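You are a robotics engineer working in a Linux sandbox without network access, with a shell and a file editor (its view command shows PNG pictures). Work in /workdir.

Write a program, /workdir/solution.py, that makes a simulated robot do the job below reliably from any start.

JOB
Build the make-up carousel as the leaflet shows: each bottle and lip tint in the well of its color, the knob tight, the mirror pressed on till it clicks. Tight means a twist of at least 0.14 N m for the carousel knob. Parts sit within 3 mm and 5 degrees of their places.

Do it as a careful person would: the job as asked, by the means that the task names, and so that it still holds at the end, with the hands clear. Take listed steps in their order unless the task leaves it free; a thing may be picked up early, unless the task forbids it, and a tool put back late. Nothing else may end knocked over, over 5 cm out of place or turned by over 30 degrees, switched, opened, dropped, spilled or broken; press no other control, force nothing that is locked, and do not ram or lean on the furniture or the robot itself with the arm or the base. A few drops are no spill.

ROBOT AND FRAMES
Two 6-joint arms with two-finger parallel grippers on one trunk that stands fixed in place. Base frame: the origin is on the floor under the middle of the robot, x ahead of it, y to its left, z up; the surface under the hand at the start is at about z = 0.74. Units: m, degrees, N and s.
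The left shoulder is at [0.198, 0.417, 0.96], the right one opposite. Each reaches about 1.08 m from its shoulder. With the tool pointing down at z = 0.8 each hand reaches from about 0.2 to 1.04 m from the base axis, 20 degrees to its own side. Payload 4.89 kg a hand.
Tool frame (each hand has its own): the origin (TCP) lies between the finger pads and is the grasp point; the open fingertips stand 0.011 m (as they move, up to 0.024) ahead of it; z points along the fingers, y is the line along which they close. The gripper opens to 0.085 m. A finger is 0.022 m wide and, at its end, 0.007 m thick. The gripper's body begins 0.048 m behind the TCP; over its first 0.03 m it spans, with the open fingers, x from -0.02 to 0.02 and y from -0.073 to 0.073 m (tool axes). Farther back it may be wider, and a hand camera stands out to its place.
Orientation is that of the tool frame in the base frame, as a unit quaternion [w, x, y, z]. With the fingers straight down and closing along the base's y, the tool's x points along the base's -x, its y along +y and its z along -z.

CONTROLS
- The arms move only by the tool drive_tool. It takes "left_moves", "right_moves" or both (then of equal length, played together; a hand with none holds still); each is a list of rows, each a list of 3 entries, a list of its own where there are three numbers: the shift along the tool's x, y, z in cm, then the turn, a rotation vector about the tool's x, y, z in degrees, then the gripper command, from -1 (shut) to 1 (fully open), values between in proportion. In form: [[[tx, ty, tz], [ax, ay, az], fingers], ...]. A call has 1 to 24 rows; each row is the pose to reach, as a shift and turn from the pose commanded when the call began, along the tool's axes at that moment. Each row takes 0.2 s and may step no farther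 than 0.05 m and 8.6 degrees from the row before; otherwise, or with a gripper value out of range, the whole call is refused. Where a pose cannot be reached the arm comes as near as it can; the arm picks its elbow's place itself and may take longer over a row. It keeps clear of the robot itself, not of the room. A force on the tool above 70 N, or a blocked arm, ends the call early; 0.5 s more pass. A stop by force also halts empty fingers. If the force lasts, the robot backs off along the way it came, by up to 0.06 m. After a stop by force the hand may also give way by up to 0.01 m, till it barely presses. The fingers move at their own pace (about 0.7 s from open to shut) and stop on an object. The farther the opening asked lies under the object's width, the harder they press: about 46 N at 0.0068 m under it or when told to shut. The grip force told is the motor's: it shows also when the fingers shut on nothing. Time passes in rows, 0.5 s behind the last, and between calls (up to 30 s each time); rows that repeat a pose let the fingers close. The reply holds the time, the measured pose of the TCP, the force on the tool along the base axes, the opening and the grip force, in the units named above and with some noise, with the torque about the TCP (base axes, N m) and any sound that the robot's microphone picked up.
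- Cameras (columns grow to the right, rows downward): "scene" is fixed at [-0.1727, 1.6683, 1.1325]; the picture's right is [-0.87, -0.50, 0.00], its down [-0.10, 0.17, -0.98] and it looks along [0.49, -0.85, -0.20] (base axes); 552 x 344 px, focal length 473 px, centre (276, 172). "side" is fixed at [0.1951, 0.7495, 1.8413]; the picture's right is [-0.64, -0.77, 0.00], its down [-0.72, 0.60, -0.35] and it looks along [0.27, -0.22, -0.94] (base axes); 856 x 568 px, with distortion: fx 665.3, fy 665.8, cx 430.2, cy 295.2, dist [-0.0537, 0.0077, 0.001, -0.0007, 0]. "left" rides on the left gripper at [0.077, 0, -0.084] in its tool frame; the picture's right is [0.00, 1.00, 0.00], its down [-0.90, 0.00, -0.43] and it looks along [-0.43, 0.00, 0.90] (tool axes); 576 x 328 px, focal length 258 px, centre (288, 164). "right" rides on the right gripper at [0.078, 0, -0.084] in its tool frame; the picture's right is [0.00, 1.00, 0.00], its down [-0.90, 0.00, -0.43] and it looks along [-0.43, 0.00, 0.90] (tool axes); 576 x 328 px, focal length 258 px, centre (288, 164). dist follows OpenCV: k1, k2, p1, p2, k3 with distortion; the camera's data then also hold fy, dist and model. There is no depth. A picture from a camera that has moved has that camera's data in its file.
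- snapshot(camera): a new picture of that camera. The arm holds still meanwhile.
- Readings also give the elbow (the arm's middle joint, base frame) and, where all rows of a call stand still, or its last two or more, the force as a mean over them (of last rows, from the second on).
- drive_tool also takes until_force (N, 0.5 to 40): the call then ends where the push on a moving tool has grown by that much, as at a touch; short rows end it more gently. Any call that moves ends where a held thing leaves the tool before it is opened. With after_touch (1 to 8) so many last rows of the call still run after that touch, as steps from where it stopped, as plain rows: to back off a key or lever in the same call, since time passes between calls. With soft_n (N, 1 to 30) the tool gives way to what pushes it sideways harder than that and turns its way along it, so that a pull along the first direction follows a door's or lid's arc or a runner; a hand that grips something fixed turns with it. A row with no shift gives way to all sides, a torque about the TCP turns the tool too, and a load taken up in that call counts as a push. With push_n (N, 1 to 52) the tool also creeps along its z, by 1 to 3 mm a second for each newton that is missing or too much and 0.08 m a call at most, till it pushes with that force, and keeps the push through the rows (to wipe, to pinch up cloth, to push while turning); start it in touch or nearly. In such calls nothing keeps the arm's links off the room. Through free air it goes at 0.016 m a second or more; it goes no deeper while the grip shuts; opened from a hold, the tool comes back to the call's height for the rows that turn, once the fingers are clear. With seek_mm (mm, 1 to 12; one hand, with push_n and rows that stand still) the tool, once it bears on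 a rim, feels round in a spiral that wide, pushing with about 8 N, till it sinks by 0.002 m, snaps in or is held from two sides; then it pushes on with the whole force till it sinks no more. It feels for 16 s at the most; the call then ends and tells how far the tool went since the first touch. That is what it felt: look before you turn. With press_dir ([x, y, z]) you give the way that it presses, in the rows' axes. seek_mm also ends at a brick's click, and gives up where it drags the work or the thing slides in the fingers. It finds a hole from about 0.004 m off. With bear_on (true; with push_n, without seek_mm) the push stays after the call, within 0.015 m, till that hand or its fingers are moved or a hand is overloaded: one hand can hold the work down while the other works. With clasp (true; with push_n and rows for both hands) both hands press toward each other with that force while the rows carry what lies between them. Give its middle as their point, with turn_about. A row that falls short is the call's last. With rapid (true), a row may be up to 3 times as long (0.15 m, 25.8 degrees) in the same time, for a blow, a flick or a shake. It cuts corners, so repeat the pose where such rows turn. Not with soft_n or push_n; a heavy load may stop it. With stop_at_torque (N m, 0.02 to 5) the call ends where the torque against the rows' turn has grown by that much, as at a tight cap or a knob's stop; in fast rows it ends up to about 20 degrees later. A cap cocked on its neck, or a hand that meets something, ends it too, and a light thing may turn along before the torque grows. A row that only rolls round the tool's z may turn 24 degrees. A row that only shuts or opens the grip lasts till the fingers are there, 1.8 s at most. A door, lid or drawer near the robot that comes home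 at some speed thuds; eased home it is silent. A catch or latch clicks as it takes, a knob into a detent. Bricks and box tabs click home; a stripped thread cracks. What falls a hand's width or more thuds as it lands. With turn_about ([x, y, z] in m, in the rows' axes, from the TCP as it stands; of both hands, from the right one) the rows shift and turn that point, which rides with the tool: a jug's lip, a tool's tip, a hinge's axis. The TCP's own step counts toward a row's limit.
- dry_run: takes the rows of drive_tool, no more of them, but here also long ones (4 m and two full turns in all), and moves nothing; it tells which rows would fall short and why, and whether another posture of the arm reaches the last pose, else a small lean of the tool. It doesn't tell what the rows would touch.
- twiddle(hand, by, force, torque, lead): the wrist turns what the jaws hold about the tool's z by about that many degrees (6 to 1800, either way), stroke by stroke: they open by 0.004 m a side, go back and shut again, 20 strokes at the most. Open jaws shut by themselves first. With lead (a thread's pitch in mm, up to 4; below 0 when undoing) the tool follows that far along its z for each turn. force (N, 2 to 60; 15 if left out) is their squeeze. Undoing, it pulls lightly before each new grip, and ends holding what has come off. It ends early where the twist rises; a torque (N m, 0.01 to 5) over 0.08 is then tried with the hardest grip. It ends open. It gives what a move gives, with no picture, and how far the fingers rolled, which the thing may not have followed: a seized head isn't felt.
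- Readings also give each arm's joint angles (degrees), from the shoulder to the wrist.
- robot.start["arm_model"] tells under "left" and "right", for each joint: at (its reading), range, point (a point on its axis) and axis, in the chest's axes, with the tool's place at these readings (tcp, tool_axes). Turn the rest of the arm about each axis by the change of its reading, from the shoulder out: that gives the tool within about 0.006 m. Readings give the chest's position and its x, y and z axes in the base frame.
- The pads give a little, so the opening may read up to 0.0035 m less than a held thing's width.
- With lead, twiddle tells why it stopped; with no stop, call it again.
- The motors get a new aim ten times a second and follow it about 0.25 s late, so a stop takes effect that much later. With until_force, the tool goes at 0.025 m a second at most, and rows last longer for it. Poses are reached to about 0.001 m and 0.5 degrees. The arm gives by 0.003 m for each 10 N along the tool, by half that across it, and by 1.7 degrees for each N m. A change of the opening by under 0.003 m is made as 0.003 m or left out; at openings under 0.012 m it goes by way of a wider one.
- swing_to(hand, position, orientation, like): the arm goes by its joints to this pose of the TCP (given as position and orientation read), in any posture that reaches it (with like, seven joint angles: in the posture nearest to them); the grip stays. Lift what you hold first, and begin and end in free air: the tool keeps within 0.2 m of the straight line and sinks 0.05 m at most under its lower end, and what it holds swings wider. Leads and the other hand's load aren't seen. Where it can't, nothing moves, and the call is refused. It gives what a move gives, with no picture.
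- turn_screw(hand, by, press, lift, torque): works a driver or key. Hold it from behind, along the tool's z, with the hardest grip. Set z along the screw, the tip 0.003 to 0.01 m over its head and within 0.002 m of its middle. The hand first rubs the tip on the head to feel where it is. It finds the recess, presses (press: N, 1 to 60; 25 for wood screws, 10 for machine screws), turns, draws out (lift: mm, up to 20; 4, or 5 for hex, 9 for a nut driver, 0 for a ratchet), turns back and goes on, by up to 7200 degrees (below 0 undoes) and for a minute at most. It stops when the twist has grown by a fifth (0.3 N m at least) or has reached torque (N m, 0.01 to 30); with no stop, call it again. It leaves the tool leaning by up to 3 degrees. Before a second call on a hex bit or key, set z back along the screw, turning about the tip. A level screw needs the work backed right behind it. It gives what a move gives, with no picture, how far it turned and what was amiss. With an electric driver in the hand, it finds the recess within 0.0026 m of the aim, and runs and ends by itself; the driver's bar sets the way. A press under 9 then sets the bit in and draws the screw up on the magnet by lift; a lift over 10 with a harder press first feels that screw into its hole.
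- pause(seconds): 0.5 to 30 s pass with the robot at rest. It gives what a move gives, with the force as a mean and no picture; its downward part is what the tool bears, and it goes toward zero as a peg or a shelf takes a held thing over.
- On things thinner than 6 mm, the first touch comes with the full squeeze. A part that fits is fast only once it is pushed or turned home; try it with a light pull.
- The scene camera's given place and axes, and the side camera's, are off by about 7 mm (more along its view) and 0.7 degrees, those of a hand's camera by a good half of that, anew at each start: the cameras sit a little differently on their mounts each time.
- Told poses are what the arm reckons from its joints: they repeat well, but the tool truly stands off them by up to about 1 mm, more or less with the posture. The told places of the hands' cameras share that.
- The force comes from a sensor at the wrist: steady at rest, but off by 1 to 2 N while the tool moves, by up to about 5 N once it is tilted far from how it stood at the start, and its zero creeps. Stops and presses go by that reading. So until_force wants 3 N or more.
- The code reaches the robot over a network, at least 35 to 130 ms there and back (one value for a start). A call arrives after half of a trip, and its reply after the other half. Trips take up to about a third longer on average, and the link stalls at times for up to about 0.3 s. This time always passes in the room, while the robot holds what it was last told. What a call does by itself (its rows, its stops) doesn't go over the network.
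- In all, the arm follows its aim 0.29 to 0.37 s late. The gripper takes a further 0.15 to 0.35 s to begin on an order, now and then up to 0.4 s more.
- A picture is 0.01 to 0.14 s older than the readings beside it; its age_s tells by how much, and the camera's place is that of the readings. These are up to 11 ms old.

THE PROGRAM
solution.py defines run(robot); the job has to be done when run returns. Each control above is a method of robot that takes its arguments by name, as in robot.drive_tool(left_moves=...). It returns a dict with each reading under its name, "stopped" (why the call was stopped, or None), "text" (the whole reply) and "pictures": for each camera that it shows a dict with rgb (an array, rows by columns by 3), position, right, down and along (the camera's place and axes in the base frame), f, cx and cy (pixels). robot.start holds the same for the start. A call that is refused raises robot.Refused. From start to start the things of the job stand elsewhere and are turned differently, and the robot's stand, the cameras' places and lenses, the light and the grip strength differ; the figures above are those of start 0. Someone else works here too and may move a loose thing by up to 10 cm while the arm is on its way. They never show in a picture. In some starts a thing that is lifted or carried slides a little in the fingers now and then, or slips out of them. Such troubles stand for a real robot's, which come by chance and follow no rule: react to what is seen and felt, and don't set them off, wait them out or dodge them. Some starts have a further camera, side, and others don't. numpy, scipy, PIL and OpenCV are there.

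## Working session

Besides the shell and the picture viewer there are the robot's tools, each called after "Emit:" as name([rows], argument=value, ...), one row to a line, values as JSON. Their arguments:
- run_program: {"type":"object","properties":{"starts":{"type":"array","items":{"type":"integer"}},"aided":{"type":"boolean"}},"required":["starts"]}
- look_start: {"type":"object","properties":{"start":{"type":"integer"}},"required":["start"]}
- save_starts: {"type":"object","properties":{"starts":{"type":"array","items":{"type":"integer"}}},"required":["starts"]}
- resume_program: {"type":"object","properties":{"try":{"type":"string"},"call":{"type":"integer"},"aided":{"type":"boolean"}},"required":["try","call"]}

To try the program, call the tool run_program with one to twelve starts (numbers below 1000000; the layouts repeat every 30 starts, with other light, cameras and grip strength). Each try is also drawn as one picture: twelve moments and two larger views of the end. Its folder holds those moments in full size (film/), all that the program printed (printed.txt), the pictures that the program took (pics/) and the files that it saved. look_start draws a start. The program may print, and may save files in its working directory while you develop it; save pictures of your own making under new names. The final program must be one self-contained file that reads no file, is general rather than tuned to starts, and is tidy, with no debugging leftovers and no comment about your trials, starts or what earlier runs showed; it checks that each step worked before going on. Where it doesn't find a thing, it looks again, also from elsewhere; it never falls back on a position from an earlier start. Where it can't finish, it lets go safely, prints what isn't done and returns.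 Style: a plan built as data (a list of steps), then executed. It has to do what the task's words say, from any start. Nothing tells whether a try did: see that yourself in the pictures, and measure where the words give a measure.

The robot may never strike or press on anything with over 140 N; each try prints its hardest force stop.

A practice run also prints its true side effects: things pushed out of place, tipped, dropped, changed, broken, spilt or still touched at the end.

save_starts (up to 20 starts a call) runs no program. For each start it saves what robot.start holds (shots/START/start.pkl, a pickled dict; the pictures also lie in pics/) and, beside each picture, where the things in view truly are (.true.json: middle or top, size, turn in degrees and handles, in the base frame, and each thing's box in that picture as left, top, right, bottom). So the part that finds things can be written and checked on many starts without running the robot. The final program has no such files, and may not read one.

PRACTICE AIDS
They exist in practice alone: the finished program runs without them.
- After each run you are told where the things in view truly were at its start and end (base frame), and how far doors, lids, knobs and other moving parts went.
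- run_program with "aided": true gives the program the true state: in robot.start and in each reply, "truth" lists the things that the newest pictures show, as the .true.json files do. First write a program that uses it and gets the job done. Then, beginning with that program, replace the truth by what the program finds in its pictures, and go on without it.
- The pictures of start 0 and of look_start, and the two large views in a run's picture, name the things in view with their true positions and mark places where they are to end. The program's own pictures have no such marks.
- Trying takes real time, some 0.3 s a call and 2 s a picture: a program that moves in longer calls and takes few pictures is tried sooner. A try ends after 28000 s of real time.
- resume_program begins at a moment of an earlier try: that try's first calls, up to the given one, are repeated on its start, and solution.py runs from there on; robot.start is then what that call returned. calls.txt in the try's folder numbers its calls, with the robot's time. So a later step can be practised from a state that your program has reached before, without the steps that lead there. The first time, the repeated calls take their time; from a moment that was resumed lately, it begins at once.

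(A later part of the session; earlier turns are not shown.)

```bash
cd /workdir; cat src/a_geometry.py src/b_parts.py src/c_gripper.py
```

```text
import collections
import contextlib
import functools
import itertools
import math
from dataclasses import dataclass, replace

import cv2
import numpy as np
from scipy import ndimage
from scipy.spatial import KDTree
from scipy.spatial.transform import Rotation

# ---------------------------------------------------------------------------
# Frames and solids
# ---------------------------------------------------------------------------

MM = 0.001
UP = np.array([0.0, 0.0, 1.0])
BOX_CORNERS = np.array(list(itertools.product((-1.0, 1.0), repeat=3)))
RIM_POINTS = np.array([[np.cos(a), np.sin(a), z] for a in np.arange(20) * np.pi / 10 for z in (-1, 1)])


def unit(vector):
    vector = np.asarray(vector, float)
    return vector / (np.linalg.norm(vector, axis=-1, keepdims=True) + 1e-12)


def dot(a, b):
    return (a * b).sum(-1)


def turn(x=0.0, y=0.0, z=0.0):
    """The rotation matrix of a rotation vector in degrees."""
    return cv2.Rodrigues(np.radians([float(x), float(y), float(z)]))[0]


def turn_of(matrix):
    """The rotation vector of a rotation matrix, in degrees."""
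    return Rotation.from_matrix(matrix).as_rotvec(degrees=True)


def turn_onto(source, target):
    """The shortest rotation that takes one direction to another."""
    return Rotation.align_vectors([target], [source])[0].as_matrix()


def angle_between(a, b):
    return float(np.degrees(np.arccos(np.clip(unit(a) @ unit(b), -1.0, 1.0))))


def bearing_of(vector):
    return float(np.degrees(np.arctan2(vector[1], vector[0])))


def toward(degrees):
    return np.array([np.cos(np.radians(degrees)), np.sin(np.radians(degrees)), 0.0])


def wrap(degrees, period=360.0):
    return (degrees + period / 2) % period - period / 2


def flat_distance(a, b):
    return float(np.hypot(a[0] - b[0], a[1] - b[1]))


class Pose:
    """A rigid frame, or an array of them: its origin p and its axes, the columns of R."""

    def __init__(self, p=(0.0, 0.0, 0.0), R=None):
        self.p = np.array(p, float)
        self.R = np.eye(3) if R is None else np.array(R, float)

    @classmethod
    def stack(cls, poses):
        return cls([pose.p for pose in poses], [pose.R for pose in poses])

    def __getitem__(self, index):
        return Pose(self.p[index], self.R[index])

    def __matmul__(self, other):
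        if isinstance(other, Pose):
            return Pose(self.p + (self.R @ other.p[..., None])[..., 0], self.R @ other.R)
        origin = self.p if self.p.ndim == 1 else self.p[..., None, :]
        return np.asarray(other, float) @ self.R.swapaxes(-1, -2) + origin

    @property
    def inverse(self):
        return Pose(-self.R.T @ self.p, self.R.T)

    @property
    def axis(self):
        return self.R[..., 2]

    @property
    def tilt(self):
        return angle_between(self.axis, UP)

    def moved(self, shift):
        return Pose(self.p + shift, self.R)

    def raised(self, height):
        return self.moved(UP * height)

    def turned(self, rotation, about):
        return Pose(about + rotation @ (self.p - about), rotation @ self.R)

    def blend(self, other, share):
        rotation = turn(*(turn_of(self.R.T @ other.R) * share))
        return Pose(self.p + (other.p - self.p) * share, self.R @ rotation)

    def gap(self, other):
        """Distance and angle to another frame."""
        return (float(np.linalg.norm(other.p - self.p)),
                float(np.linalg.norm(turn_of(self.R.T @ other.R))))


@dataclass
class Piece:
    """A cylinder about its z or a box, with its paint and the edges that show well."""
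    pose: Pose
    half: np.ndarray
    round: bool
    paint: str = ""
    edges: str = ""

    @property
    def solid(self):
        return self.half[2] > 0

    def corners(self, grow=0.0):
        """The corners of the box, or points round both rims of the cylinder."""
        return self.pose @ ((RIM_POINTS if self.round else BOX_CORNERS) * (self.half + grow))


def cylinder(radius, low, high, paint="", edges="", at=(0.0, 0.0), axes=None):
    """A cylinder in millimetres; edges names its top rim, bottom rim and sides (t, b, s)."""
    frame = Pose(np.array([*at, 0.0][:3]) * MM, axes)
    return Piece(frame @ Pose([0, 0, (low + high) / 2 * MM]),
                 np.array([radius, radius, (high - low) / 2]) * MM, True, paint, edges)


def box(xs, ys, zs, paint="", edges="", frame=None):
    """A box from three ranges in millimetres; edges names those along x, y and z."""
    spans = np.sort(np.array([xs, ys, zs], float)) * MM
    return Piece((frame or Pose()) @ Pose(spans.mean(1)), (spans[:, 1] - spans[:, 0]) / 2,
                 False, paint, edges)


class Solids:
    """Pieces, each in its place, laid out for ray casting and distance queries."""

    def __init__(self, *placed):
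        poses = [pose @ piece.pose for pose, pieces in placed for piece in pieces if piece.solid]
        self.pieces = [piece for _, pieces in placed for piece in pieces if piece.solid]
        self.p = np.array([pose.p for pose in poses]).reshape(-1, 3)
        self.R = np.array([pose.R for pose in poses]).reshape(-1, 3, 3)
        self.half = np.array([piece.half for piece in self.pieces]).reshape(-1, 3)
        self.round = np.array([piece.round for piece in self.pieces], bool)

    def corners(self):
        return np.vstack([Pose(p, R) @ piece.pose.inverse @ piece.corners()
                          for p, R, piece in zip(self.p, self.R, self.pieces)])

    def distance(self, points):
        """Signed distance of each point to the nearest piece."""
        local = np.abs((points[None] - self.p[:, None]) @ self.R)
        radial = np.hypot(local[self.round, :, 0], local[self.round, :, 1])
        local[self.round, :, 0], local[self.round, :, 1] = radial, 0.0
        out = local - self.half[:, None]
        outside = np.sqrt((np.maximum(out, 0.0) ** 2).sum(2))
        return (outside + np.minimum(out.max(2), 0.0)).min(0, initial=np.inf)

    def cast(self, origin, rays, grow=0.0):
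        """Where each ray first meets a piece, in lengths of the ray, and which piece."""
        if not self.pieces:
            return np.full(len(rays), np.inf), np.zeros(len(rays), int)
        half = np.maximum(self.half + grow, 1e-6)[:, None]
        start = (origin - self.p)[:, None] @ self.R
        way = rays[None] @ self.R + 1e-12
        ends = (-half - start) / way, (half - start) / way
        enter, leave = np.minimum(*ends), np.maximum(*ends)
        enter, leave = enter.max(2), leave.min(2)
        o, d = start[self.round, :, :2], way[self.round, :, :2]
        a, b = (d * d).sum(2), (o * d).sum(2)
        square = b * b - a * ((o * o).sum(2) - half[self.round, :, 0] ** 2)
        root = np.sqrt(np.maximum(square, 0.0))
        enter[self.round] = np.maximum(enter[self.round],
                                       np.where(square > 0, (-b - root) / a, np.inf))
        leave[self.round] = np.minimum(leave[self.round], (root - b) / a)
        depth = np.where((enter < leave) & (enter > 0), enter, np.inf)
        return depth.min(0), depth.argmin(0)

    def lowest(self, frame=Pose()):
        """The height of the lowest point, with the pieces given in that frame."""
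        drop = np.abs(frame.R[2] @ self.R) * self.half
        across = np.where(self.round, np.hypot(drop[:, 0], drop[:, 1]), drop[:, 0] + drop[:, 1])
        return float(((frame @ self.p)[:, 2] - across - drop[:, 2]).min())


def extent_of(pieces):
    """A radius about their frame's origin that holds all the pieces."""
    return max(math.hypot(*piece.pose.p) + math.hypot(*piece.half[piece.round:]) for piece in pieces)


def surface_points(pieces, spacing):
    """Points that cover the surfaces of the pieces."""
    clouds = []
    for piece in Solids((Pose(), pieces)).pieces:
        ticks = [np.linspace(-h, h, int(np.ceil(2 * h / spacing)) + 1) for h in piece.half]
        grid = np.stack(np.meshgrid(*ticks), -1).reshape(-1, 3)
        grid = grid[(np.abs(grid) >= piece.half - 1e-9).any(1)]
        if piece.round:
            square = np.abs(grid[:, :2]).max(1, keepdims=True)
            grid[:, :2] = unit(grid[:, :2]) * square
        clouds.append(piece.pose @ grid)
    cloud = np.vstack(clouds)
    return cloud[np.unique(np.round(cloud / (0.6 * spacing)), axis=0, return_index=True)[1]]


# ---------------------------------------------------------------------------
# The parts of the kit. Each frame stands in the middle of the part's underside.
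# ---------------------------------------------------------------------------

BOTTLES = ("red", "teal", "yellow", "blue")
TINTS = ("pink", "orange", "purple", "brown")
KIT = ("foot", "bearing", "large tier", *["divider"] * 4, *[f"{colour} bottle" for colour in BOTTLES], "spacer",
       "small tier", "washer", "knob", *[f"{colour} tint" for colour in TINTS], "mirror")
LARGE_PARTS = ["foot", "large tier", "small tier"]
TABLE_LEVEL, TRAY_THICKNESS = 0.740, 0.008
PLATE = 5.2
SLOT_RADIUS = 57.0
MIRROR_RADIUS, MIRROR_CENTRE = 26.0, 41.0
WELLS = {colour: toward(45 + 90 * i)[:2] * 65.0 for i, colour in enumerate(BOTTLES)}
WELLS |= {colour: toward(90 * i)[:2] * 38.0 for i, colour in enumerate(TINTS)}


def rim(radius, level, at=(0.0, 0.0)):
    """A round edge that takes up no room, as that of a hole or a thin lip."""
    return cylinder(radius, level, level, "", "t", at)


def slot_pieces(index):
    frame = Pose(R=turn(z=90 * index))
    return [box((35, 81), (side * 2.25, side * 5.25), (PLATE, 16.6), "cream", "x", frame)
            for side in (-1, 1)] + [
        box((start, start + 3), (-5.3, 5.3), (PLATE, 15), "cream", "", frame)
        for start in (25.5, 85.6)]


def well_pieces(colours, radius, top):
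    return [cylinder(radius, PLATE, top, colour, "tbs", WELLS[colour]) for colour in colours]


def mirror_layer(radius, back, front, paint, edges):
    """A layer of the mirror's plate, whose glass faces -y."""
    return cylinder(radius, back, front, paint, edges, (0, 0, MIRROR_CENTRE), turn(x=90))


@dataclass
class Shape:
    """A kind of part.

    symmetry: the turn about its axis after which it looks the same, 0 for a round part.
    flips: either end may be up. tilts: the tilts at which it can rest.
    """
    pieces: list
    height: float
    symmetry: float = 0.0
    flips: bool = False
    tilts: tuple = (0,)

    def __post_init__(self):
        self.cloud = surface_points(self.pieces, 4 * MM)
        self.middle = UP * self.height / 2
        self.radius = float(np.hypot(self.cloud[:, 0], self.cloud[:, 1]).max())
        self.shiny = {piece.paint for piece in self.pieces} <= {"gold", "steel", ""}
        self.extent = float(np.linalg.norm(self.cloud - self.middle, axis=1).max())

    def stances(self):
        """Its poses at rest, with its middle over the origin."""
        poses = [Pose(-turn(x=tilt) @ self.middle, turn(x=tilt)) for tilt in self.tilts]
        poses = [pose.raised(-Solids((pose, self.pieces)).lowest()) for pose in poses]
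        return [Pose() if pose.tilt < 1 else pose for pose in poses]


SHAPES = {
    "foot": Shape([cylinder(60, 0, 4), cylinder(70, 4, 17, "marble", "tb"), cylinder(67.1, 17, 20.3, "marble", "t"),
                   cylinder(4.7, 20.3, 146.5, "", "s"), cylinder(3.9, 146.5, 160.3, "", "ts")], 0.1615),
    "bearing": Shape([cylinder(23.8, 0.3, 8.5, "steel", "tb"), rim(5.1, 8.5)], 0.0088, 0, True, (0, 15)),
    "large tier": Shape([cylinder(92, 0, PLATE, "cream"), rim(92.2, 7.7), cylinder(13, PLATE, 33.5, "cream", "ts"),
                         rim(5.1, 33.5), *well_pieces(BOTTLES, 17.05, 16.0),
                         *[piece for i in range(4) for piece in slot_pieces(i)]], 0.034, 360),
    "divider": Shape([box((-28, 28), (-2, 2), (2, 40.5), "rose", "z"), box((-26, 26), (-2, 2), (0, 3), "rose"),
                      box((-18.5, 18.5), (-2, 2), (0, 50), "rose", "x"),
                      *[cylinder(radius, -2, 2, "rose", "s", (side * (28 - radius), 0, level), turn(x=90))
                        for side in (-1, 1) for radius, level in ((2, 2), (9.5, 40.5))]], 0.050, 180, tilts=(0, 90)),
    "spacer": Shape([cylinder(12.7, 0, 45.9, "gold", "tbs"), rim(6.7, 45.9)], 0.046, 0, True, (0, 90)),
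    "small tier": Shape([cylinder(54, 0, PLATE, "cream"), rim(54.3, 7.7), cylinder(12.9, PLATE, 37.6, "cream", "ts"),
                         rim(5.2, 37.6), *well_pieces(TINTS, 12.0, 16.4)], 0.038, 360),
    "washer": Shape([cylinder(12.8, 0, 1.5, "iron", "t"), rim(4.4, 1.5)], 0.0015, 0, True),
    "knob": Shape([cylinder(13.5, 0, 1.5, "gold"), cylinder(15, 1.5, 15.7, "gold", "tbs"),
                   cylinder(12, 15.7, 19.2, "gold"), cylinder(5, 19.2, 29, "gold", "ts"), rim(4.2, 0)], 0.0295, tilts=(0, 22, 90, 127)),
    "mirror": Shape([cylinder(10.7, 0, 12.2, "gold", "tbs"), cylinder(6, 12.2, 16, "gold"),
                     mirror_layer(24, -3.5, -1.5, "gold", "b"), mirror_layer(MIRROR_RADIUS, -1.5, 3.5, "gold", "tbs"),
                     mirror_layer(23.5, 3.0, 3.7, "", "t")], 0.067, 360, tilts=(97, -97)),
    "cup": Shape([cylinder(12.3, 0, 6, "shade", "tb"), rim(9.6, 6)], 0.006),
    "peg": Shape([cylinder(4.2, 0, 10, "shade", "tbs")], 0.010),
    "pedestal": Shape([cylinder(8, 0, 8.8), cylinder(4.2, 8.8, 14.8, "", "t")], 0.015),
    "rack": Shape([box((-35, 35), (side * 2.4, side * 6.4), (0, 10)) for side in (-1, 1)], 0.010, 180),
}
SHAPES |= {f"{colour} bottle": Shape([cylinder(12, 0, 1.8, colour), cylinder(13.7, 1.8, 28, colour, "bs"),
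                                      cylinder(11.5, 28, 33.6, colour), cylinder(7.85, 33.6, 61, "black", "tbs")],
                                     0.062, tilts=(0, 90))
           for colour in BOTTLES}
SHAPES |= {f"{colour} tint": Shape([cylinder(8.6, 0.5, 22, "gold", "bs"), cylinder(9, 22, 65.3, colour, "tbs")],
                                   0.066, tilts=(0, 90))
           for colour in TINTS}

# Parts that come on a stand, with the height at which they rest on it.
STANDS = {"divider": ("rack", 0.0), "washer": ("pedestal", 8.8 * MM)}
SHAPES |= {f"{kind} on {stand}": Shape(
    [replace(piece, pose=piece.pose.raised(height)) for piece in SHAPES[kind].pieces] + SHAPES[stand].pieces,
    SHAPES[kind].height + height, SHAPES[kind].symmetry) for kind, (stand, height) in STANDS.items()}


@dataclass(eq=False)
class Thing:
    """A part as the program believes it to stand."""
    kind: str
    pose: Pose
    score: float = 0.0
    host: "Thing" = None

    @property
    def shape(self):
        return SHAPES[self.kind]

    @property
    def placed(self):
        return self.pose, self.shape.pieces

    @property
    def middle(self):
        return self.pose @ self.shape.middle


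# ---------------------------------------------------------------------------
# The gripper's shape and the arm's kinematics
# ---------------------------------------------------------------------------

FULL_OPENING = 0.085
CAMERA_ON_TOOL = Pose([0.077, 0.0, -0.084],
                      np.array([[0, 1, 0], unit([-0.903, 0, -0.43]), unit([-0.43, 0, 0.903])]).T)


def tool_axes(heading, lean=0.0):
    """Fingers down, the camera looking toward heading; lean tips the fingers that way too."""
    return turn(z=heading) @ np.diag([-1.0, 1.0, -1.0]) @ turn(y=-lean)


def heading_of(axes):
    return bearing_of(axes[:, 1]) - 90.0


def tip_reach(opening):
    """How far the fingertips stand ahead of the TCP."""
    return float(np.sqrt(0.057 ** 2 - (opening / 2 - 0.0055) ** 2)) - 0.033


def link(start, end, width, thickness):
    """A bar between two points (y, z) of the plane in which the fingers move."""
    along = np.subtract(end, start)
    frame = Pose(np.array([0, *start]) * MM, turn(x=-np.degrees(np.arctan2(*along))))
    return box((-width / 2, width / 2), (-thickness / 2, thickness / 2),
               (-3, np.linalg.norm(along) + 3), frame=frame)


def finger_pads(opening):
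    face, tip = opening / 2 / MM, tip_reach(opening) / MM
    return [box((-11, 11), (side * face, side * (face + 7)), (tip - 37.5, tip))
            for side in (-1, 1)]


def gripper_pieces(opening):
    face, tip = opening / 2 / MM, tip_reach(opening) / MM
    elbow = 56 + 0.25 * face, -63 - 0.55 * face
    pieces = finger_pads(opening) + [
        box((-19, 19), (-30, 30), (-100, -48)),
        box((-14, 14), (-62, 62), (-100, -62)),
        cylinder(39, -290, -99),
        box((-54, -30), (-17, 17), (-122, -83)),
        box((-14, 14), (-14, 14), (-29, -2), frame=CAMERA_ON_TOOL),
        box((35, 75), (-7, 7), (-125, -101))]
    for side in (-1, 1):
        pieces += [
            box((-10, 10), (side * (face + 7), side * (face + 14)), (tip - 45, tip - 7)),
            box((-15, 15), (side * (face + 2), side * (face + 31)), (tip - 55, tip - 40)),
            link((side * elbow[0], elbow[1]), (side * (face + 25), tip - 47), 30, 14),
            link((side * 13.5, -78), (side * (face + 8), tip - 45), 38, 12)]
    return pieces


class Kinematics:
    """Closed-form inverse kinematics of one arm, with its elbow up and its wrist outward."""
    UPPER_ARM, FOREARM, OFFSET, WRIST, TOOL = 0.425, 0.392, 0.134, 0.1, 0.242
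    NEAREST = 0.29
    ELBOW_RANGE, YAW_RANGE, PITCH_RANGE, ROLL_RANGE = (14.0, 156.0), (25.0, 155.0), 260.0, 168.0

    def __init__(self, start, side):
        model = start["arm_model"][side]
        self.base = np.add(model["point"][0], start["chest position"])
        self.sense = model["axis"][0][2]

    def wrist_centre(self, pose):
        return pose.p - self.TOOL * pose.axis

    def solve(self, pose):
        """How near a pose lies to the arm's limits (0 at ease, 1 and more beyond them), the roll of the
        wrist there in degrees, and the places of the wrist's three joints."""
        wrist = self.wrist_centre(pose) - self.base
        radius = np.hypot(wrist[..., 0], wrist[..., 1])
        swing = np.arctan2(wrist[..., 1], wrist[..., 0]) - self.sense * np.arcsin(np.minimum(self.OFFSET / radius, 1))
        out = np.stack([np.cos(swing), np.sin(swing), 0 * swing], -1)
        left = np.cross(UP, out)
        hinge = unit(np.cross(pose.axis, left))
        reach = wrist - self.WRIST * hinge
        x, z = dot(reach, out), reach[..., 2]
        elbow = np.arccos(np.clip((x * x + z * z - self.UPPER_ARM ** 2 - self.FOREARM ** 2)
                                  / (2 * self.UPPER_ARM * self.FOREARM), -1, 1))
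        lift = np.arctan2(x, z) - np.arctan2(self.FOREARM * np.sin(elbow),
                                             self.UPPER_ARM + self.FOREARM * np.cos(elbow))
        elbow, pitch, yaw, roll = np.degrees([
            elbow, lift + elbow - np.arctan2(-hinge[..., 2], dot(hinge, out)),
            np.arccos(np.clip(self.sense * dot(pose.axis, left), -1, 1)),
            self.sense * np.arctan2(dot(pose.R[..., 1], hinge), -dot(pose.R[..., 0], hinge))])
        spare = np.min([(elbow - self.ELBOW_RANGE[0]) / 25, (self.ELBOW_RANGE[1] - elbow) / 8,
                        (yaw - self.YAW_RANGE[0]) / 20, (self.YAW_RANGE[1] - yaw) / 20, (self.PITCH_RANGE - pitch) / 5,
                        (self.ROLL_RANGE - np.abs(roll)) / 25, (radius - self.NEAREST) / 0.04], 0)
        joints = self.base + np.stack([reach - self.sense * self.OFFSET * left, reach, wrist], -2)
        return np.maximum(1 - spare, 0.0), roll, joints
```

```bash
cd /workdir; cat src/d_fit.py src/f_scene.py
```

```text
# ---------------------------------------------------------------------------
# Pictures, and fitting a part's edges to them
# ---------------------------------------------------------------------------

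EDGE_CHANNELS = np.array([[0.30, 0.45, 0.15], [0.70, -0.70, 0.0], [-0.30, -0.30, 0.60]], np.float32)
FAINT_EDGE = 2.0
DIRECTIONS = 12


TRAY_HUE = np.array([0.08, 0.23])

# Each paint against the tray, in logarithms: the corners of its patch of hues (red and blue
# over green), the spread about that patch, and its range of brightness.
PAINTS = {
    "tray": ([(0.0, -0.04), (0.0, 0.02)], 0.04, (-0.9, 0.4)),
    "wood": ([(0.02, -0.37), (0.11, -0.56)], 0.035, (-0.4, 0.7)),
    "shade": ([(0.0, -0.12), (0.0, 0.04)], 0.05, (-1.6, -0.4)),
    "marble": ([(-0.06, -0.20), (-0.05, -0.27)], 0.04, (0.15, 1.2)),
    "cream": ([(-0.03, -0.29), (0.01, -0.37)], 0.04, (-0.2, 0.9)),
    "steel": ([(-0.08, -0.20), (-0.04, -0.34)], 0.04, (-0.6, 1.2)),
    "iron": ([(-0.04, -0.10), (-0.05, -0.33)], 0.04, (-1.1, -0.3)),
    "black": ([(-0.03, -0.08), (-0.04, -0.30)], 0.07, (-2.5, -0.55)),
    "rose": ([(0.19, -0.21), (0.27, -0.25)], 0.05, (-0.7, 0.7)),
    "gold": ([(0.17, -0.3), (0.26, -0.6), (0.32, -1.2), (0.2, -1.1), (0.0, -0.7), (-0.04, -0.48), (0.14, -0.5)],
             0.035, (-1.1, 1.0)),
    "red": ([(0.85, -0.2), (1.9, -0.2), (1.9, 0.05), (0.95, 0.0)], 0.09, (-1.6, -0.1)),
    "teal": ([(-0.50, -0.18), (-2.00, -0.24)], 0.12, (-1.4, 0.4)),
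    "yellow": ([(0.14, -1.00), (0.13, -2.30)], 0.09, (-0.8, 0.5)),
    "blue": ([(-0.17, 0.30), (-0.55, 0.80)], 0.11, (-1.5, 0.3)),
    "pink": ([(0.45, 0.00), (0.78, 0.10)], 0.08, (-0.6, 0.7)),
    "orange": ([(0.55, -0.75), (0.70, -1.40)], 0.11, (-0.8, 0.5)),
    "purple": ([(0.38, 0.35), (0.70, 0.85)], 0.11, (-1.4, 0.4)),
    "brown": ([(0.33, -0.27), (0.47, -0.38), (0.52, -0.6), (0.36, -0.55)], 0.04, (-1.7, -0.2)),
}


def as_map(shares):
    """Values from 0 to 1, packed into bytes."""
    return cv2.convertScaleAbs(shares, alpha=255)


def sample(image, pixels):
    """An image's values at fractional pixel positions; those of a packed map come unpacked."""
    grid = np.asarray(pixels, np.float32)
    shape = grid.shape[:-1] + image.shape[2:]
    if not grid.size:
        return np.zeros(shape)
    values = cv2.remap(image, grid.reshape(-1, *grid.shape[-2:]), None, cv2.INTER_LINEAR, borderMode=cv2.BORDER_REPLICATE)
    return values.reshape(shape) * np.float32(1 / 255 if image.dtype == np.uint8 else 1)


def tally(image, pixels, moves):
    """The sum of a map over the pixels for each move of them all, beside their number."""
    sums = sample(image, pixels.astype(np.float32) + moves[:, None].astype(np.float32)).sum(1)
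    return np.array([sums, np.full(len(moves), len(pixels))])


@functools.cache
def hue_chart(name):
    """How much each hue, in hundredths from -2.5 on, looks like the paint."""
    corners, spread, _ = PAINTS[name]
    outside = np.ones((500, 500), np.uint8)
    cv2.fillPoly(outside, [np.round((np.array(corners) + 2.5) * 100).astype(np.int32)], 0)
    return as_map(np.exp(-0.5 * (cv2.distanceTransform(outside, cv2.DIST_L2, 5) / (100 * spread)) ** 2))


class Camera:
    """A hand's camera: its lens, and as they are learnt, its place on the tool and the tray's colour in it."""

    def __init__(self, picture, tool):
        axes = np.array([picture["right"], picture["down"], picture["along"]]).T
        self.given = tool.inverse @ Pose(picture["position"], Rotation.from_matrix(axes).as_matrix())
        self.error = Pose()
        self.focal = picture["f"]
        self.centre = np.array([picture["cx"], picture["cy"]]) - 0.5
        self.size = np.array(np.shape(picture["rgb"])[1::-1])
        self.tray_colour = np.append(TRAY_HUE, 4.7)
        self.calibrated = False


class Sight:
    """What a hand's camera has before it, with the tool in some pose."""

    def __init__(self, device, tool, opening, load=None, grip=None):
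        self.device, self.tool, self.load = device, tool, load
        self.focal, self.centre, self.size = device.focal, device.centre, device.size
        self.hand = [(tool, gripper_pieces(opening))] + ([(tool @ grip, load.shape.pieces)] if load else [])

    @property
    def camera(self):
        return self.tool @ self.device.given @ self.device.error

    def project(self, points):
        local = self.camera.inverse @ points
        return self.centre + self.focal * local[..., :2] / np.maximum(local[..., 2:], 1e-4)

    def rays(self, pixels):
        plane = (np.asarray(pixels, float) - self.centre) / self.focal
        return np.concatenate([plane, np.ones_like(plane[..., :1])], -1) @ self.camera.R.T

    def contains(self, pixels, border=4):
        return ((pixels > border) & (pixels < self.size - 1 - border)).all(-1)


class View(Sight):
    """A sight with its picture."""

    def __init__(self, rgb, *sight):
        super().__init__(*sight)
        rgb = cv2.GaussianBlur(np.asarray(rgb, np.float32), (0, 0), 0.7)
        self.channels = rgb @ EDGE_CHANNELS.T
        logs = np.log(rgb + 6)
        colour = np.dstack([logs[..., [0, 2]] - logs[..., 1:2], np.log(rgb.mean(2) + 6)])
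        on_tray = (np.linalg.norm(colour[..., :2] - TRAY_HUE, axis=2) < 0.1) & (colour[..., 2] > 3.9)
        if on_tray.mean() > 0.05:
            self.device.tray_colour = np.median(colour[on_tray], 0)
        self.colour = (colour - self.device.tray_colour).astype(np.float16)
        self.paints = {}

    def paint(self, name):
        """A map of how much each pixel looks like the paint."""
        if name not in self.paints:
            colour = self.colour.astype(np.float32)
            beyond = colour[..., 2] - np.clip(colour[..., 2], *PAINTS[name][2])
            likeness = sample(hue_chart(name), (colour[..., :2] + 2.5) * 100) * np.exp(-0.5 * (beyond / 0.15) ** 2)
            self.paints[name] = as_map(likeness * (1 - self.paint("wood") / 255) if name == "gold" else likeness)
        return self.paints[name]

    def edge_maps(self):
        """Thinned and blurred edges, one map for each direction, stacked below one another."""
        gx, gy = (cv2.Sobel(self.channels, -1, *order, ksize=3, scale=0.125) for order in ((1, 0), (0, 1)))
        xx, xy, yy = (gx * gx).sum(2), (gx * gy).sum(2), (gy * gy).sum(2)
        angle = 0.5 * np.arctan2(2 * xy, xx - yy)
        strength = np.sqrt(np.hypot(2 * xy, xx - yy))
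        here = np.stack(np.meshgrid(*(np.arange(n, dtype=np.float32) for n in self.size)), -1)
        across = np.dstack([np.cos(angle), np.sin(angle)])
        beside = [cv2.remap(strength, here + side * across, None, cv2.INTER_LINEAR) for side in (-1, 1)]
        crest = (strength >= np.maximum(*beside)) * np.clip((strength - 0.4 * FAINT_EDGE) / (1.6 * FAINT_EDGE), 0, 1)
        off = (np.abs(wrap(np.degrees(angle) - 180 * k / DIRECTIONS, 180)) for k in range(DIRECTIONS))
        return np.vstack([as_map(2.6 * cv2.GaussianBlur(crest * np.clip((30 - each) / 15, 0, 1), (0, 0), 0.9))
                          for each in off])

    def edge_support(self, edges, moves):
        """A tally of how well edges of the right direction pass through an outline's points."""
        direction = np.round(np.arctan2(edges.normals[:, 1], edges.normals[:, 0]) * DIRECTIONS / np.pi) % DIRECTIONS
        return tally(self.edge_maps, edges.pixels + direction[:, None] * [0, self.size[1]], moves)

    def pixels_around(self, thing, count):
        """A grid of about count by count pixels over the thing."""
        corners = self.project(thing.pose @ thing.shape.cloud[::5])
        low, high = np.maximum(corners.min(0) - 3, 1), np.minimum(corners.max(0) + 3, self.size - 2)
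        step = max(1.0, np.sqrt(np.maximum(high - low, 0).prod()) / count)
        return np.stack(np.meshgrid(*(np.arange(a, b, step) for a, b in zip(low, high))), -1).reshape(-1, 2)

    def uncovered(self, things=()):
        """A mask of the pixels that neither the hand, its load nor these things cover."""
        mask = np.full(self.size[::-1], 255, np.uint8)
        for pose, pieces in self.hand + [thing.placed for thing in things]:
            for piece in Solids((pose, pieces)).pieces:
                local = (self.camera.inverse @ pose) @ piece.corners(MM)
                if local[:, 2].min() > 0.005:
                    corners = self.centre + self.focal * local[:, :2] / local[:, 2:]
                    cv2.fillConvexPoly(mask, cv2.convexHull(corners.round().astype(np.int32)), 0)
        return mask


def piece_edges(piece, eye, spacing):
    """Points and directions along a piece's marked edges, in its own frame, seen from eye."""
    def line(start, end):
        count = max(2, int(np.linalg.norm(end - start) / spacing))
        shares = (np.arange(count)[:, None] + 0.5) / count
        return start + (end - start) * shares, np.tile(unit(end - start), (count, 1))

    if not piece.round:
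        for index in [i for i, name in enumerate("xyz") if name in piece.edges]:
            for signs in itertools.product((-1, 1), repeat=2):
                yield line(*(piece.half * np.insert(signs, index, end) for end in (-1, 1)))
        return
    radius, height = piece.half[0], piece.half[2]
    angles = np.linspace(0, 2 * np.pi, max(12, int(2 * np.pi * radius / spacing)), endpoint=False)
    ring = np.stack([np.cos(angles), np.sin(angles), 0 * angles], 1)
    for name, level in (("t", height), ("b", -height)):
        if name in piece.edges:
            yield ring * radius + UP * level, ring[:, [1, 0, 2]] * [-1, 1, 0]
    away = np.hypot(eye[0], eye[1])
    if "s" in piece.edges and away > 1.2 * radius:
        for side in (-1, 1):
            rim = toward(bearing_of(eye) + side * np.degrees(np.arccos(radius / away))) * radius
            yield line(rim - UP * height, rim + UP * height)


@dataclass
class Outline:
    """The edge points of a part that a view should show."""
    points: np.ndarray
    pixels: np.ndarray
    normals: np.ndarray
    share: float


def in_the_way(view, thing, others):
    """The gripper and those of the other placed parts that may hide some of the thing."""
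    eye, middle = view.camera.p, thing.middle
    line = middle - eye
    near = view.hand[:1 if view.load and view.load.kind == thing.kind else 2]
    for pose, pieces in others:
        along = np.clip((pose.p - eye) @ line / (line @ line), 0.0, 1.0)
        if np.linalg.norm(eye + along * line - pose.p) < thing.shape.extent + extent_of(pieces):
            near.append((pose, pieces))
    return Solids(*near)


def outline(view, thing, others=(), step=3.0):
    eye, pose = view.camera.p, thing.pose
    distance = np.linalg.norm(thing.middle - eye)
    if not view.contains(view.project(thing.middle), -view.focal * thing.shape.extent / distance):
        return Outline(np.zeros((0, 3)), np.zeros((0, 2)), np.zeros((0, 2)), 0.0)
    points, directions = [np.zeros((0, 3))], [np.zeros((0, 3))]
    for piece in thing.shape.pieces:
        frame = pose @ piece.pose
        for where, along in piece_edges(piece, frame.inverse @ eye, step * distance / view.focal):
            points.append(frame @ where)
            directions.append(along @ frame.R.T)
    points, directions = np.vstack(points), np.vstack(directions)
    facing = Solids(thing.placed).cast(eye, points - eye, -0.12 * MM)[0] > 0.999
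    points, directions = points[facing], directions[facing]
    pixels = view.project(points)
    along = view.project(points + directions * MM) - pixels
    free = in_the_way(view, thing, others).cast(eye, points - eye, 0.6 * MM)[0] > 0.985
    keep = view.contains(pixels) & free
    return Outline(points[keep], pixels[keep], unit(along[keep])[:, ::-1] * [1, -1],
                   keep.sum() / max(1, len(keep)))


def edge_strength(view, pixels, normals):
    """How sharply the picture changes across the normals, less what it changes along them."""
    def change(way):
        step = sample(view.channels, pixels + way) - sample(view.channels, pixels - way)
        return np.linalg.norm(step, axis=-1) / 1.4

    return np.maximum(change(0.7 * normals) - 0.5 * change(0.7 * normals[..., ::-1] * [1, -1]), 0)


def nearest_edges(view, pixels, normals, reach):
    """For each outline point the offset to the picture's edge, and a weight for it."""
    offsets = np.arange(-reach - 0.5, reach + 0.75, 0.5)
    normals = normals[:, None]
    strength = edge_strength(view, pixels[:, None] + offsets[:, None] * normals, normals)
    before, here, after = strength[:, :-2], strength[:, 1:-1], strength[:, 2:]
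    merit = np.where((here >= before) & (here > after) & (here > FAINT_EDGE),
                     np.sqrt(here) * np.exp(-(offsets[1:-1] / reach) ** 2), 0.0)
    best = np.arange(len(merit)), merit.argmax(1)
    bend = np.minimum(before[best] - 2 * here[best] + after[best], -1e-6)
    offset = offsets[1:-1][best[1]] + 0.25 * np.clip((before[best] - after[best]) / bend, -2, 2)
    return offset, np.where(merit[best] > 0, np.minimum(here[best] / 8.0, 1.0), 0.0)


def best_shift(view, edges, reach):
    """The shift in pixels that lays the whole outline best on the picture's edges."""
    ticks = np.arange(-reach, reach + 0.5)
    shifts = np.stack(np.meshgrid(ticks, ticks), -1).reshape(-1, 2)
    merit = view.edge_support(edges, shifts)[0]
    return shifts[(merit * (1 - 0.1 * (shifts ** 2).sum(1) / reach ** 2)).argmax()]


def edge_equations(view, pose, edges, reach, shift):
    """Offsets to the picture's edges, their weights, and how they change with part and camera."""
    offset, weight = nearest_edges(view, edges.pixels + shift, edges.normals, reach)
    weight = weight / (1 + (offset / (0.35 * reach)) ** 2) ** 2
    camera = view.camera
    local = camera.inverse @ edges.points
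    depth = local[:, 2:]
    slope = view.focal / depth * np.hstack(
        [edges.normals, -(edges.normals * local[:, :2]).sum(1, keepdims=True) / depth])
    world, degree = slope @ camera.R.T, np.pi / 180
    by_part = np.hstack([world, np.cross(edges.points - pose.p, world) * degree])
    by_camera = -np.hstack([slope, np.cross(local, slope) * degree])
    return offset + edges.normals @ shift, weight, by_part, by_camera


class Tie:
    """How far a part may lie off a pose: in mm along and in degrees about a frame's axes."""

    def __init__(self, pose, shifts, turns, frame=None):
        frame = frame or Pose(pose.p)
        lever = np.cross(np.eye(3), frame.p - pose.p).T * np.pi / 180
        change = np.block([[frame.R.T, frame.R.T @ lever], [np.zeros((3, 3)), frame.R.T]])
        change /= np.append(np.multiply(shifts, MM), turns)[:, None]
        self.pose, self.stiffness = Pose(pose.p, pose.R), change.T @ change

    def pull(self, pose):
        return self.stiffness @ np.append(self.pose.p - pose.p, turn_of(self.pose.R @ pose.R.T))


def fit(things, ties, views, others=(), search=0, reaches=(3, 2, 1.5, 1.5), mount_tie=None):
    """Moves the things, and with a tie for it the camera's mount, till their edges fit the views.

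    With search, two rounds first look that many pixels around for each outline as a whole.
    """
    device, size = views[0].device, 6 * len(things) + 6
    for wide, reach in [(search, 2.5), (search // 2, 2.5)][:2 * bool(search)] + [(0, r) for r in reaches]:
        normal, right = np.zeros((size, size)), np.zeros(size)
        for index, (thing, tie) in enumerate(zip(things, ties)):
            own = np.arange(6) + 6 * index
            both = np.append(own, np.arange(size - 6, size))
            normal[np.ix_(own, own)] += tie.stiffness
            right[own] += tie.pull(thing.pose)
            around = [other.placed for other in [*things, *others] if other is not thing]
            for view in views:
                edges = outline(view, thing, around)
                if len(edges.points) < 10 or (wide and edges.share < 0.5):
                    continue
                shift = best_shift(view, edges, wide) if wide else np.zeros(2)
                offset, weight, *slopes = edge_equations(view, thing.pose, edges, reach, shift)
                slopes = np.hstack(slopes)
                normal[np.ix_(both, both)] += slopes.T @ (slopes * weight[:, None])
                right[both] += slopes.T @ (weight * offset)
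        if mount_tie:
            normal[-6:, -6:] += mount_tie.stiffness
            right[-6:] += mount_tie.pull(device.error)
            steps = np.linalg.solve(normal, right).reshape(-1, 6)
            device.error = device.error @ Pose(steps[-1, :3], turn(*steps[-1, 3:]))
        else:
            steps = np.linalg.solve(normal[:-6, :-6], right[:-6]).reshape(-1, 6)
        for thing, step in zip(things, steps):
            thing.pose = Pose(thing.pose.p + step[:3], turn(*step[3:]) @ thing.pose.R)


# ---------------------------------------------------------------------------
# What the program knows of the table
# ---------------------------------------------------------------------------

LEAFLET_LENGTH, LEAFLET_LEAN = 0.32, 24.0


class Scene:
    def __init__(self):
        self.level = TABLE_LEVEL + TRAY_THICKNESS
        self.tray, self.tray_half = Pose(), np.zeros(2)
        self.tray_rim = np.zeros((0, 3))
        self.leaflet = KDTree(np.zeros((0, 3)))
        self.things = []

    def set_tray(self, pose, half):
        self.tray, self.tray_half = pose, half
        corners = BOX_CORNERS[[0, 2, 6, 4, 0]] * [*half, 0]
        self.tray_rim = pose @ np.vstack([np.linspace(a, b, 160) for a, b in itertools.pairwise(corners)])

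    def set_leaflet(self, left, right):
        """Covers the leaflet with points, given the ends of its lower edge."""
        back = np.cross(UP, unit(right - left))
        slope = np.cos(np.radians(LEAFLET_LEAN)) * UP + np.sin(np.radians(LEAFLET_LEAN)) * back
        edge = np.linspace(left, right, 45) - 0.006 * back
        self.leaflet = KDTree(np.vstack([edge + slope * rise for rise in np.arange(0, LEAFLET_LENGTH, 0.01)]))

    def past_tray_edge(self, points):
        """How far outside the tray's outline the points lie; below zero on the tray."""
        return (np.abs((self.tray.inverse @ points)[..., :2]) - self.tray_half).max(-1)

    def ground(self, points):
        return self.level - TRAY_THICKNESS * (self.past_tray_edge(points) > 0)

    def height_over_ground(self, points):
        return float((points[:, 2] - self.ground(points)).min())

    def on_ground(self, shape, pose):
        return pose.raised(-self.height_over_ground(pose @ shape.cloud))

    def at_rest(self, pose):
        """How a part that is let go in this pose comes to stand: one that is tipped a little rights itself."""
        if 2 < pose.tilt < 45:
            return Pose([*pose.p[:2], self.level], turn_onto(pose.axis, UP) @ pose.R)
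        return pose

    def is_above_ground(self, solids, pose):
        corners = pose @ solids.corners
        return (self.height_over_ground(corners) > 0.4 * MM
                and (corners[:, 2].min() > self.level or clearance(solids, pose, self.tray_rim, MM) > 0.4 * MM))

    def besides(self, *things):
        return [thing for thing in self.things if thing not in things]

    def loose(self, kind=None):
        return [thing for thing in self.things
                if thing.host is None and thing.kind in KIT and kind in (None, thing.kind)]

    def one(self, kind):
        return next(thing for thing in self.things if thing.kind == kind)

    def missing(self):
        kinds = list(KIT)
        for thing in self.things:
            if thing.kind in kinds:
                kinds.remove(thing.kind)
        return kinds

    def riders(self, host):
        """All that has been put on the host, and on that in turn."""
        return [rider for thing in self.things if thing.host is host for rider in [thing, *self.riders(thing)]]

    def carousel(self):
        return [self.one("foot"), *self.riders(self.one("foot"))]

    def top_deck(self):
        """The highest large part of the carousel as far as it is built."""
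        return max((part for part in self.carousel() if part.kind in LARGE_PARTS), key=lambda part: part.pose.p[2])

    def relocate(self, thing, pose):
        """Moves a part of the carousel with its riders; the rest of the carousel stays in line with it."""
        shift = (pose.p - thing.pose.p) * [1, 1, 0]
        for each in self.carousel():
            each.pose = each.pose.moved(shift)
        change, thing.pose = pose @ thing.pose.inverse, pose
        for each in self.riders(thing):
            each.pose = change @ each.pose

    def obstacles(self, without=(), near=None):
        points = np.vstack([self.leaflet.data] + [thing.pose @ thing.shape.cloud for thing in self.besides(*without)])
        return points if near is None else points[np.linalg.norm(points - near, axis=1) < 0.36]

    def free_spots(self, thing, centre, count):
        """Places on the tray with the most room for the thing, at an easy reach from an arm's base."""
        spots = level_grid(self.tray, self.tray_half - thing.shape.radius - 0.015, 0.01).reshape(-1, 3)
        room = KDTree(self.obstacles([thing])[:, :2]).query(spots[:, :2])[0]
        room = np.minimum(room, np.linalg.norm(spots - self.one("foot").pose.p, axis=1) - SHAPES["large tier"].radius)
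        merit = np.minimum(room, 0.13) - 0.2 * np.abs(np.linalg.norm((spots - centre)[:, :2], axis=1) - 0.58)
        merit[room < thing.shape.extent + 0.005] = -np.inf
        merit -= 0.05 * (np.linalg.norm((spots - thing.middle)[:, :2], axis=1) < 0.05)
        for _ in range(count):
            if merit.max() > -np.inf:
                spot = spots[merit.argmax()]
                merit[np.linalg.norm(spots - spot, axis=1) < 0.06] = -np.inf
                yield spot


def level_grid(frame, half, pitch):
    xs, ys = (np.arange(-h, h + pitch / 2, pitch) for h in half)
    return frame @ np.stack(np.meshgrid(xs, ys, 0.0), -1)[:, :, 0]


def clearance(solids, frame, obstacles, within=0.02):
    """The least distance from solids, given in a frame, to obstacle points."""
    local = frame.inverse @ obstacles
    extent = (np.abs(solids.R) @ solids.half[..., None])[..., 0] + within
    low, high = solids.p - extent, solids.p + extent
    local = local[((local > low.min(0)) & (local < high.max(0))).all(1)]
    near = ((local > low[:, None]) & (local < high[:, None])).all(2).any(0)
    return float(solids.distance(local[near]).min(initial=within))
```

```bash
cd /workdir; cat src/g_hand.py
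```

```text
# ---------------------------------------------------------------------------
# Moving a hand
# ---------------------------------------------------------------------------

ROW_SHIFT, ROW_TURN, ROW_ROLL, MAX_ROWS = 0.04, 8.0, 23.5, 22
ROLL_LIMIT = 165.0
TRANSIT_HEIGHT = 0.076
SEATED = 1.5 * MM
# Steps for a second look: how far aside, back and up.
SIDE_STEPS = [(0.04, 0, 0), (0.04, 0, 0.025), (0.025, 0, 0), (0.05, 0, 0.05), (0.09, 0, 0.025), (0.05, 0.08, 0),
              (0.14, 0, 0.025), (0.14, 0.05, 0), (0.05, 0.16, 0), (0.2, 0.04, 0), (0.2, 0.1, 0)]


class Setback(Exception):
    """An attempt that went wrong; the step may be tried again."""


class Failure(Exception):
    """A step that cannot be done."""


def straight(start, goal, step=ROW_SHIFT):
    distance, angle = start.gap(goal)
    count = max(1, int(np.ceil(max(distance / step, angle / ROW_TURN))))
    return [start.blend(goal, (k + 1) / count) for k in range(count)]


def through(poses, step=ROW_SHIFT):
    """Rows along straight lines from the first pose through all the others."""
    return [row for a, b in itertools.pairwise(poses) if max(a.gap(b)) > 1e-6
            for row in straight(a, b, step)] or [poses[-1]]


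class Hand:
    def __init__(self, robot, side, scene):
        self.robot, self.side, self.scene = robot, side, scene
        self.arm = Kinematics(robot.start, side)
        self.partner = None
        self.asked = FULL_OPENING
        self.load, self.grip, self.first_down = None, None, UP
        self.clicks, self.shunned, self.has_lost_hold = 0, [], False
        self.read(robot.start)
        self.camera = Camera(robot.start["pictures"][side], self.pose)
        outward = -self.arm.sense
        self.rest = Pose(self.arm.base + toward(42 * outward) * 0.44 + UP * 0.15, tool_axes(55 * outward))

    def read(self, reply):
        w, x, y, z = reply[f"{self.side}_orientation"]
        self.pose = Pose(reply[f"{self.side}_position"], Rotation.from_quat([x, y, z, w]).as_matrix())
        self.opening = reply[f"{self.side}_width"]
        self.roll_left = ROLL_LIMIT + self.arm.sense * -reply[f"{self.side}_joint angles"][-1]
        self.force = np.array(reply[f"{self.side}_contact_force"])
        self.twist = reply[f"{self.side}_ft_torque"][2]
        self.clicks += any(sound in reply["text"].partition("heard:")[2] for sound in ("click", "snap"))
        self.has_lost_hold |= "left the tool" in reply["text"]
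        if self.load:
            self.load.pose = self.pose @ self.grip
        return reply

    @property
    def is_empty(self):
        return self.has_lost_hold or self.opening < 1.5 * MM

    def rows(self, path):
        jaws = float(np.clip(2 * self.asked / FULL_OPENING - 1, -1, 1))
        rows, last = [], np.zeros(3)
        for step in (self.pose.inverse @ pose for pose in path):
            rotation = turn_of(step.R)
            last = min(rotation, rotation - 360 * unit(rotation), key=lambda each: np.linalg.norm(each - last))
            rows.append([(step.p * 100).tolist(), last.tolist(), jaws])
        return {f"{self.side}_moves": rows}

    def play(self, rows, **options):
        try:
            reply = self.read(self.robot.drive_tool(**self.rows(rows), **options))
        except self.robot.Refused as refusal:
            raise Setback(f"a move was refused: {refusal}") from refusal
        if self.load and self.is_empty:
            raise Setback(f"the {self.load.kind} has slipped out of the fingers")
        return reply

    def drive(self, path, **options):
        """Plays the poses as rows and returns the last reply, which tells of any stop."""
        for first in range(0, len(path), MAX_ROWS):
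            rows = path[first:first + MAX_ROWS]
            rows = straight(self.pose, rows[0], 0.048)[:-1] + rows
            reply = self.play(rows, **options)
            if reply["stopped"]:
                break
        return reply

    def follow(self, path):
        """Plays a path through free air."""
        reply = self.drive(path + path[-1:])
        distance, angle = self.pose.gap(path[-1])
        if reply["stopped"] or distance > 0.006 or angle > 2.5:
            raise Setback(f"the {self.side} arm fell short: {reply['stopped'] or 'out of reach'}")

    def move(self, *goals, step=ROW_SHIFT):
        self.follow(through([self.pose, *goals], step))

    def lower(self, goal, force, step=5 * MM):
        """Goes down to the goal until something pushes back, and tells how far above it the hand is."""
        self.drive(straight(self.pose, goal, step), until_force=force)
        return self.pose.p[2] - goal.p[2]

    def press_down(self, goal, limit):
        """Pushes down to the goal or till the push reaches the limit, eases off, and tells how far above it the hand is.

        The arm is springy, so its aim runs ahead of it while it pushes.
        """
        idle, aim = self.force[2], self.pose.p[2]
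        for _ in range(16):
            way, spare = self.pose.p[2] - goal.p[2], limit - (self.force[2] - idle)
            if way < 0.5 * MM or spare < 3:
                break
            way = np.clip(way, 3 * MM, 0.04 if spare < 40 else 0.01)
            aim -= way
            if self.drive(straight(self.pose, self.pose.raised(-way), 3 * MM), until_force=min(spare, 40.0))["stopped"]:
                return self.pose.p[2] - goal.p[2]
        self.drive([self.pose.raised(self.pose.p[2] - aim)] * 2)
        return self.pose.p[2] - goal.p[2]

    def jaws(self, opening):
        self.asked = opening
        self.drive([self.pose])
        self.has_lost_hold = False

    def grasp(self, thing, width):
        self.jaws(0.0)
        if not 0.9 * width - 1.5 * MM < self.opening < width + 2.5 * MM:
            raise Setback(f"the fingers have missed the {thing.kind}")
        self.first_down = -self.pose.R[2]

    def slides(self):
        """The sideways shifts by which its weight may have drawn the load along the pads before it was stood up."""
        down = -self.pose.R[2]
        ways = np.linspace(self.first_down, down, int(angle_between(down, self.first_down) / 11), endpoint=False)
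        return [self.pose.R @ unit(way * [1, 0, 1]) * length * MM for way in ways for length in np.arange(3, 25, 1.5)]

    def roll(self, degrees, step, **options):
        """Turns the tool about its own axis, clockwise as seen from behind it, as far as one call goes."""
        count = max(1, int(np.ceil(abs(degrees) / step)))
        turns = (degrees * np.arange(1, count + 1) / count)[:MAX_ROWS]
        return self.play([self.pose @ Pose(R=turn(z=each)) for each in turns], **options)

    def sight(self, pose):
        return Sight(self.camera, pose, self.opening, self.load, self.grip)

    def look(self):
        picture = self.robot.snapshot(camera=self.side)["pictures"][self.side]
        return View(picture["rgb"], self.camera, self.pose, self.opening, self.load, self.grip)

    def look_from_both_sides(self, subject):
        """Pictures of a thing from the left and the right of where the hand is, as far as there is room."""
        home, solids, views = self.pose, self.solids(), []
        obstacles = self.scene.obstacles([self.load], home.p)
        around = [other.placed for other in self.scene.besides(subject, self.load)]
        needed, way_back = min(0.008, clearance(solids, home, obstacles) - MM), []
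        for side in (-90, 90):
            for aside, back, rise in SIDE_STEPS:
                shift = toward(heading_of(home.R) + side) * aside - toward(heading_of(home.R)) * back
                way = [home.raised(rise), home.raised(rise).moved(shift)]
                if (self.can_take(way[1]) and outline(self.sight(way[1]), subject, around, 6.0).share > 0.25
                        and all(clearance(solids, pose, obstacles) >= needed for pose in through(way, 0.01))):
                    self.move(*way_back, *way)
                    views.append(self.look())
                    way_back = way[:1] if rise or back else []
                    break
        if way_back:
            self.move(*way_back)
        return views

    def solids(self):
        """The gripper and its load in the tool frame."""
        load = [(self.grip, self.load.shape.pieces)] if self.load else []
        return Solids((Pose(), gripper_pieces(self.opening)), *load)

    def effort(self, pose, slack=0.0):
        """What a pose costs the arm: infinite out of reach, or too near the table, the leaflet or the other arm."""
        strain, roll, joints = self.arm.solve(pose)
        resting = np.array([self.partner.rest.p, self.partner.rest.p + UP * self.arm.TOOL])
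        points = np.concatenate([joints, pose.p[..., None, :]], -2)
        room = np.min([joints[..., 2].min(-1) - self.scene.level - 0.08,
                       self.scene.leaflet.query(joints, distance_upper_bound=0.1)[0].min(-1) - 0.08,
                       np.linalg.norm(points[..., None, :] - resting, axis=-1).min((-1, -2)) - 0.24], 0)
        return np.where(np.maximum(strain - 1, -room / 0.04) < slack, 20 * strain ** 2 + np.abs(roll) / 90, np.inf)

    def can_take(self, pose, slack=0.0):
        return self.effort(pose, slack) < np.inf

    def shuns(self, pose):
        """Whether a pose lies near one to which no way was found."""
        return np.any([(np.linalg.norm(pose.p - other.p, axis=-1) < 0.03) & ((pose.R * other.R).sum((-1, -2)) > 2.88)
                       for other in self.shunned], 0)

    def swing(self, start, goal):
        """Rows that swing the wrist round the arm's base and roll the tool within its range."""
        ends = []
        for pose in (start, goal):
            wrist = self.arm.wrist_centre(pose) - self.arm.base
            radius, swing, heading = np.hypot(wrist[0], wrist[1]), bearing_of(wrist), heading_of(pose.R)
            middle = swing - self.arm.sense * np.degrees(np.arcsin(min(1, self.arm.OFFSET / radius)))
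            ends.append([radius, swing, middle + wrap(heading - middle), pose.p[2]])
        ends = np.array(ends)
        tilts = [Pose(R=turn(z=-end[2]) @ pose.R) for end, pose in zip(ends, (start, goal))]
        poses = []
        for share in np.linspace(0, 1, 81):
            radius, swing, heading, height = ends[0] + (ends[1] - ends[0]) * share
            axes = turn(z=heading) @ tilts[0].blend(tilts[1], share).R
            point = self.arm.base + toward(swing) * radius + self.arm.TOOL * axes[:, 2]
            poses.append(Pose([point[0], point[1], height], axes))
        rows = [start]
        for pose, after in itertools.pairwise(poses):
            distance, angle = rows[-1].gap(after)
            if distance > ROW_SHIFT or angle > ROW_TURN:
                rows.append(pose)
        return rows[1:] + [goal]

    def within_reach(self, pose):
        """The pose, drawn in toward the base as far as the arm needs."""
        inward = -toward(bearing_of(self.arm.wrist_centre(pose) - self.arm.base))
        for pull in np.arange(0.0, 0.2, 0.01):
            if self.arm.solve(pose.moved(inward * pull))[0] < 1.1:
                return pose.moved(inward * pull)
        return pose

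    def route(self, goal):
        """The lowest free way to the goal: up, across and down. None if there is none."""
        margin = 0.024 if self.load else 0.012
        solids, obstacles, ends = self.solids(), self.scene.obstacles([self.load]), (self.pose, goal)
        room = [clearance(solids, end, obstacles, margin + MM) - MM for end in ends]
        floor = self.scene.level + (TRANSIT_HEIGHT if flat_distance(self.pose.p, goal.p) > 0.03 else 0.003)

        def is_free(pose):
            needed = min(margin, *(free + 0.3 * pose.gap(end)[0] for free, end in zip(room, ends)))
            return (self.can_take(pose, 0.15) and solids.lowest(pose) > floor
                    and clearance(solids, pose, obstacles, margin) >= needed - 1e-6)

        for height in min(self.pose.p[2], goal.p[2]) + np.arange(0.0, 0.42, 0.02):
            a, b = (self.within_reach(end.raised(max(0.0, height - end.p[2]))) for end in ends)
            across = self.swing(a, b)
            fine = through([a, *across], 0.02)
            if all(map(is_free, [a, b] + fine[len(fine) // 2:] + fine[:len(fine) // 2])) and all(
                    clearance(solids, pose, obstacles) >= min(free, 0.004)
                    for leg, free in zip(([self.pose, a], [b, goal]), room) for pose in through(leg, 0.015)):
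                return through([self.pose, a, *across, goal])
        return None

    def reaches(self, path):
        """Asks the robot whether its own body is in the way."""
        picks = np.unique(np.linspace(0, len(path) - 1, 16).round().astype(int))
        try:
            reply = self.robot.dry_run(**self.rows([path[i] for i in picks]))
        except self.robot.Refused:
            return True
        return "fall short" not in reply["text"]

    def travel(self, goal, then=()):
        """Goes to the goal if there is a way, and one on from there through the further poses."""
        if goal is not self.rest:
            self.partner.park()
        path = self.route(goal)
        if path is None or not self.reaches(path + through([goal, *then])):
            return False
        self.follow(path)
        return True

    def park(self):
        if self.pose.gap(self.rest)[0] > 0.02 and not self.travel(self.rest):
            raise Setback(f"no way to park the {self.side} arm")

    def view(self, target, distance, heading, lean, spread=90):
        """A picture of the target, taken as nearly as can be from the direction asked, or None."""
        solids, obstacles = self.solids(), self.scene.obstacles([self.load], target)
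        options = sorted(itertools.product(range(-spread, spread + 1, 15), range(-30, 46, 5)),
                         key=lambda option: 0.3 * abs(option[0]) + abs(option[1] - lean))
        poses = (Pose(target, tool_axes(heading + side, tilt)) @ Pose(-(CAMERA_ON_TOOL @ (UP * (distance + back))))
                 for side, tilt in options for back in (0.0, 0.02, 0.06))
        free = (pose for pose in poses if self.can_take(pose) and clearance(solids, pose, obstacles) > 0.015
                and solids.lowest(pose) > self.scene.level + TRANSIT_HEIGHT)
        for pose in itertools.islice(free, 0, 70, 7):
            if self.travel(pose):
                return self.look()
        return None
```

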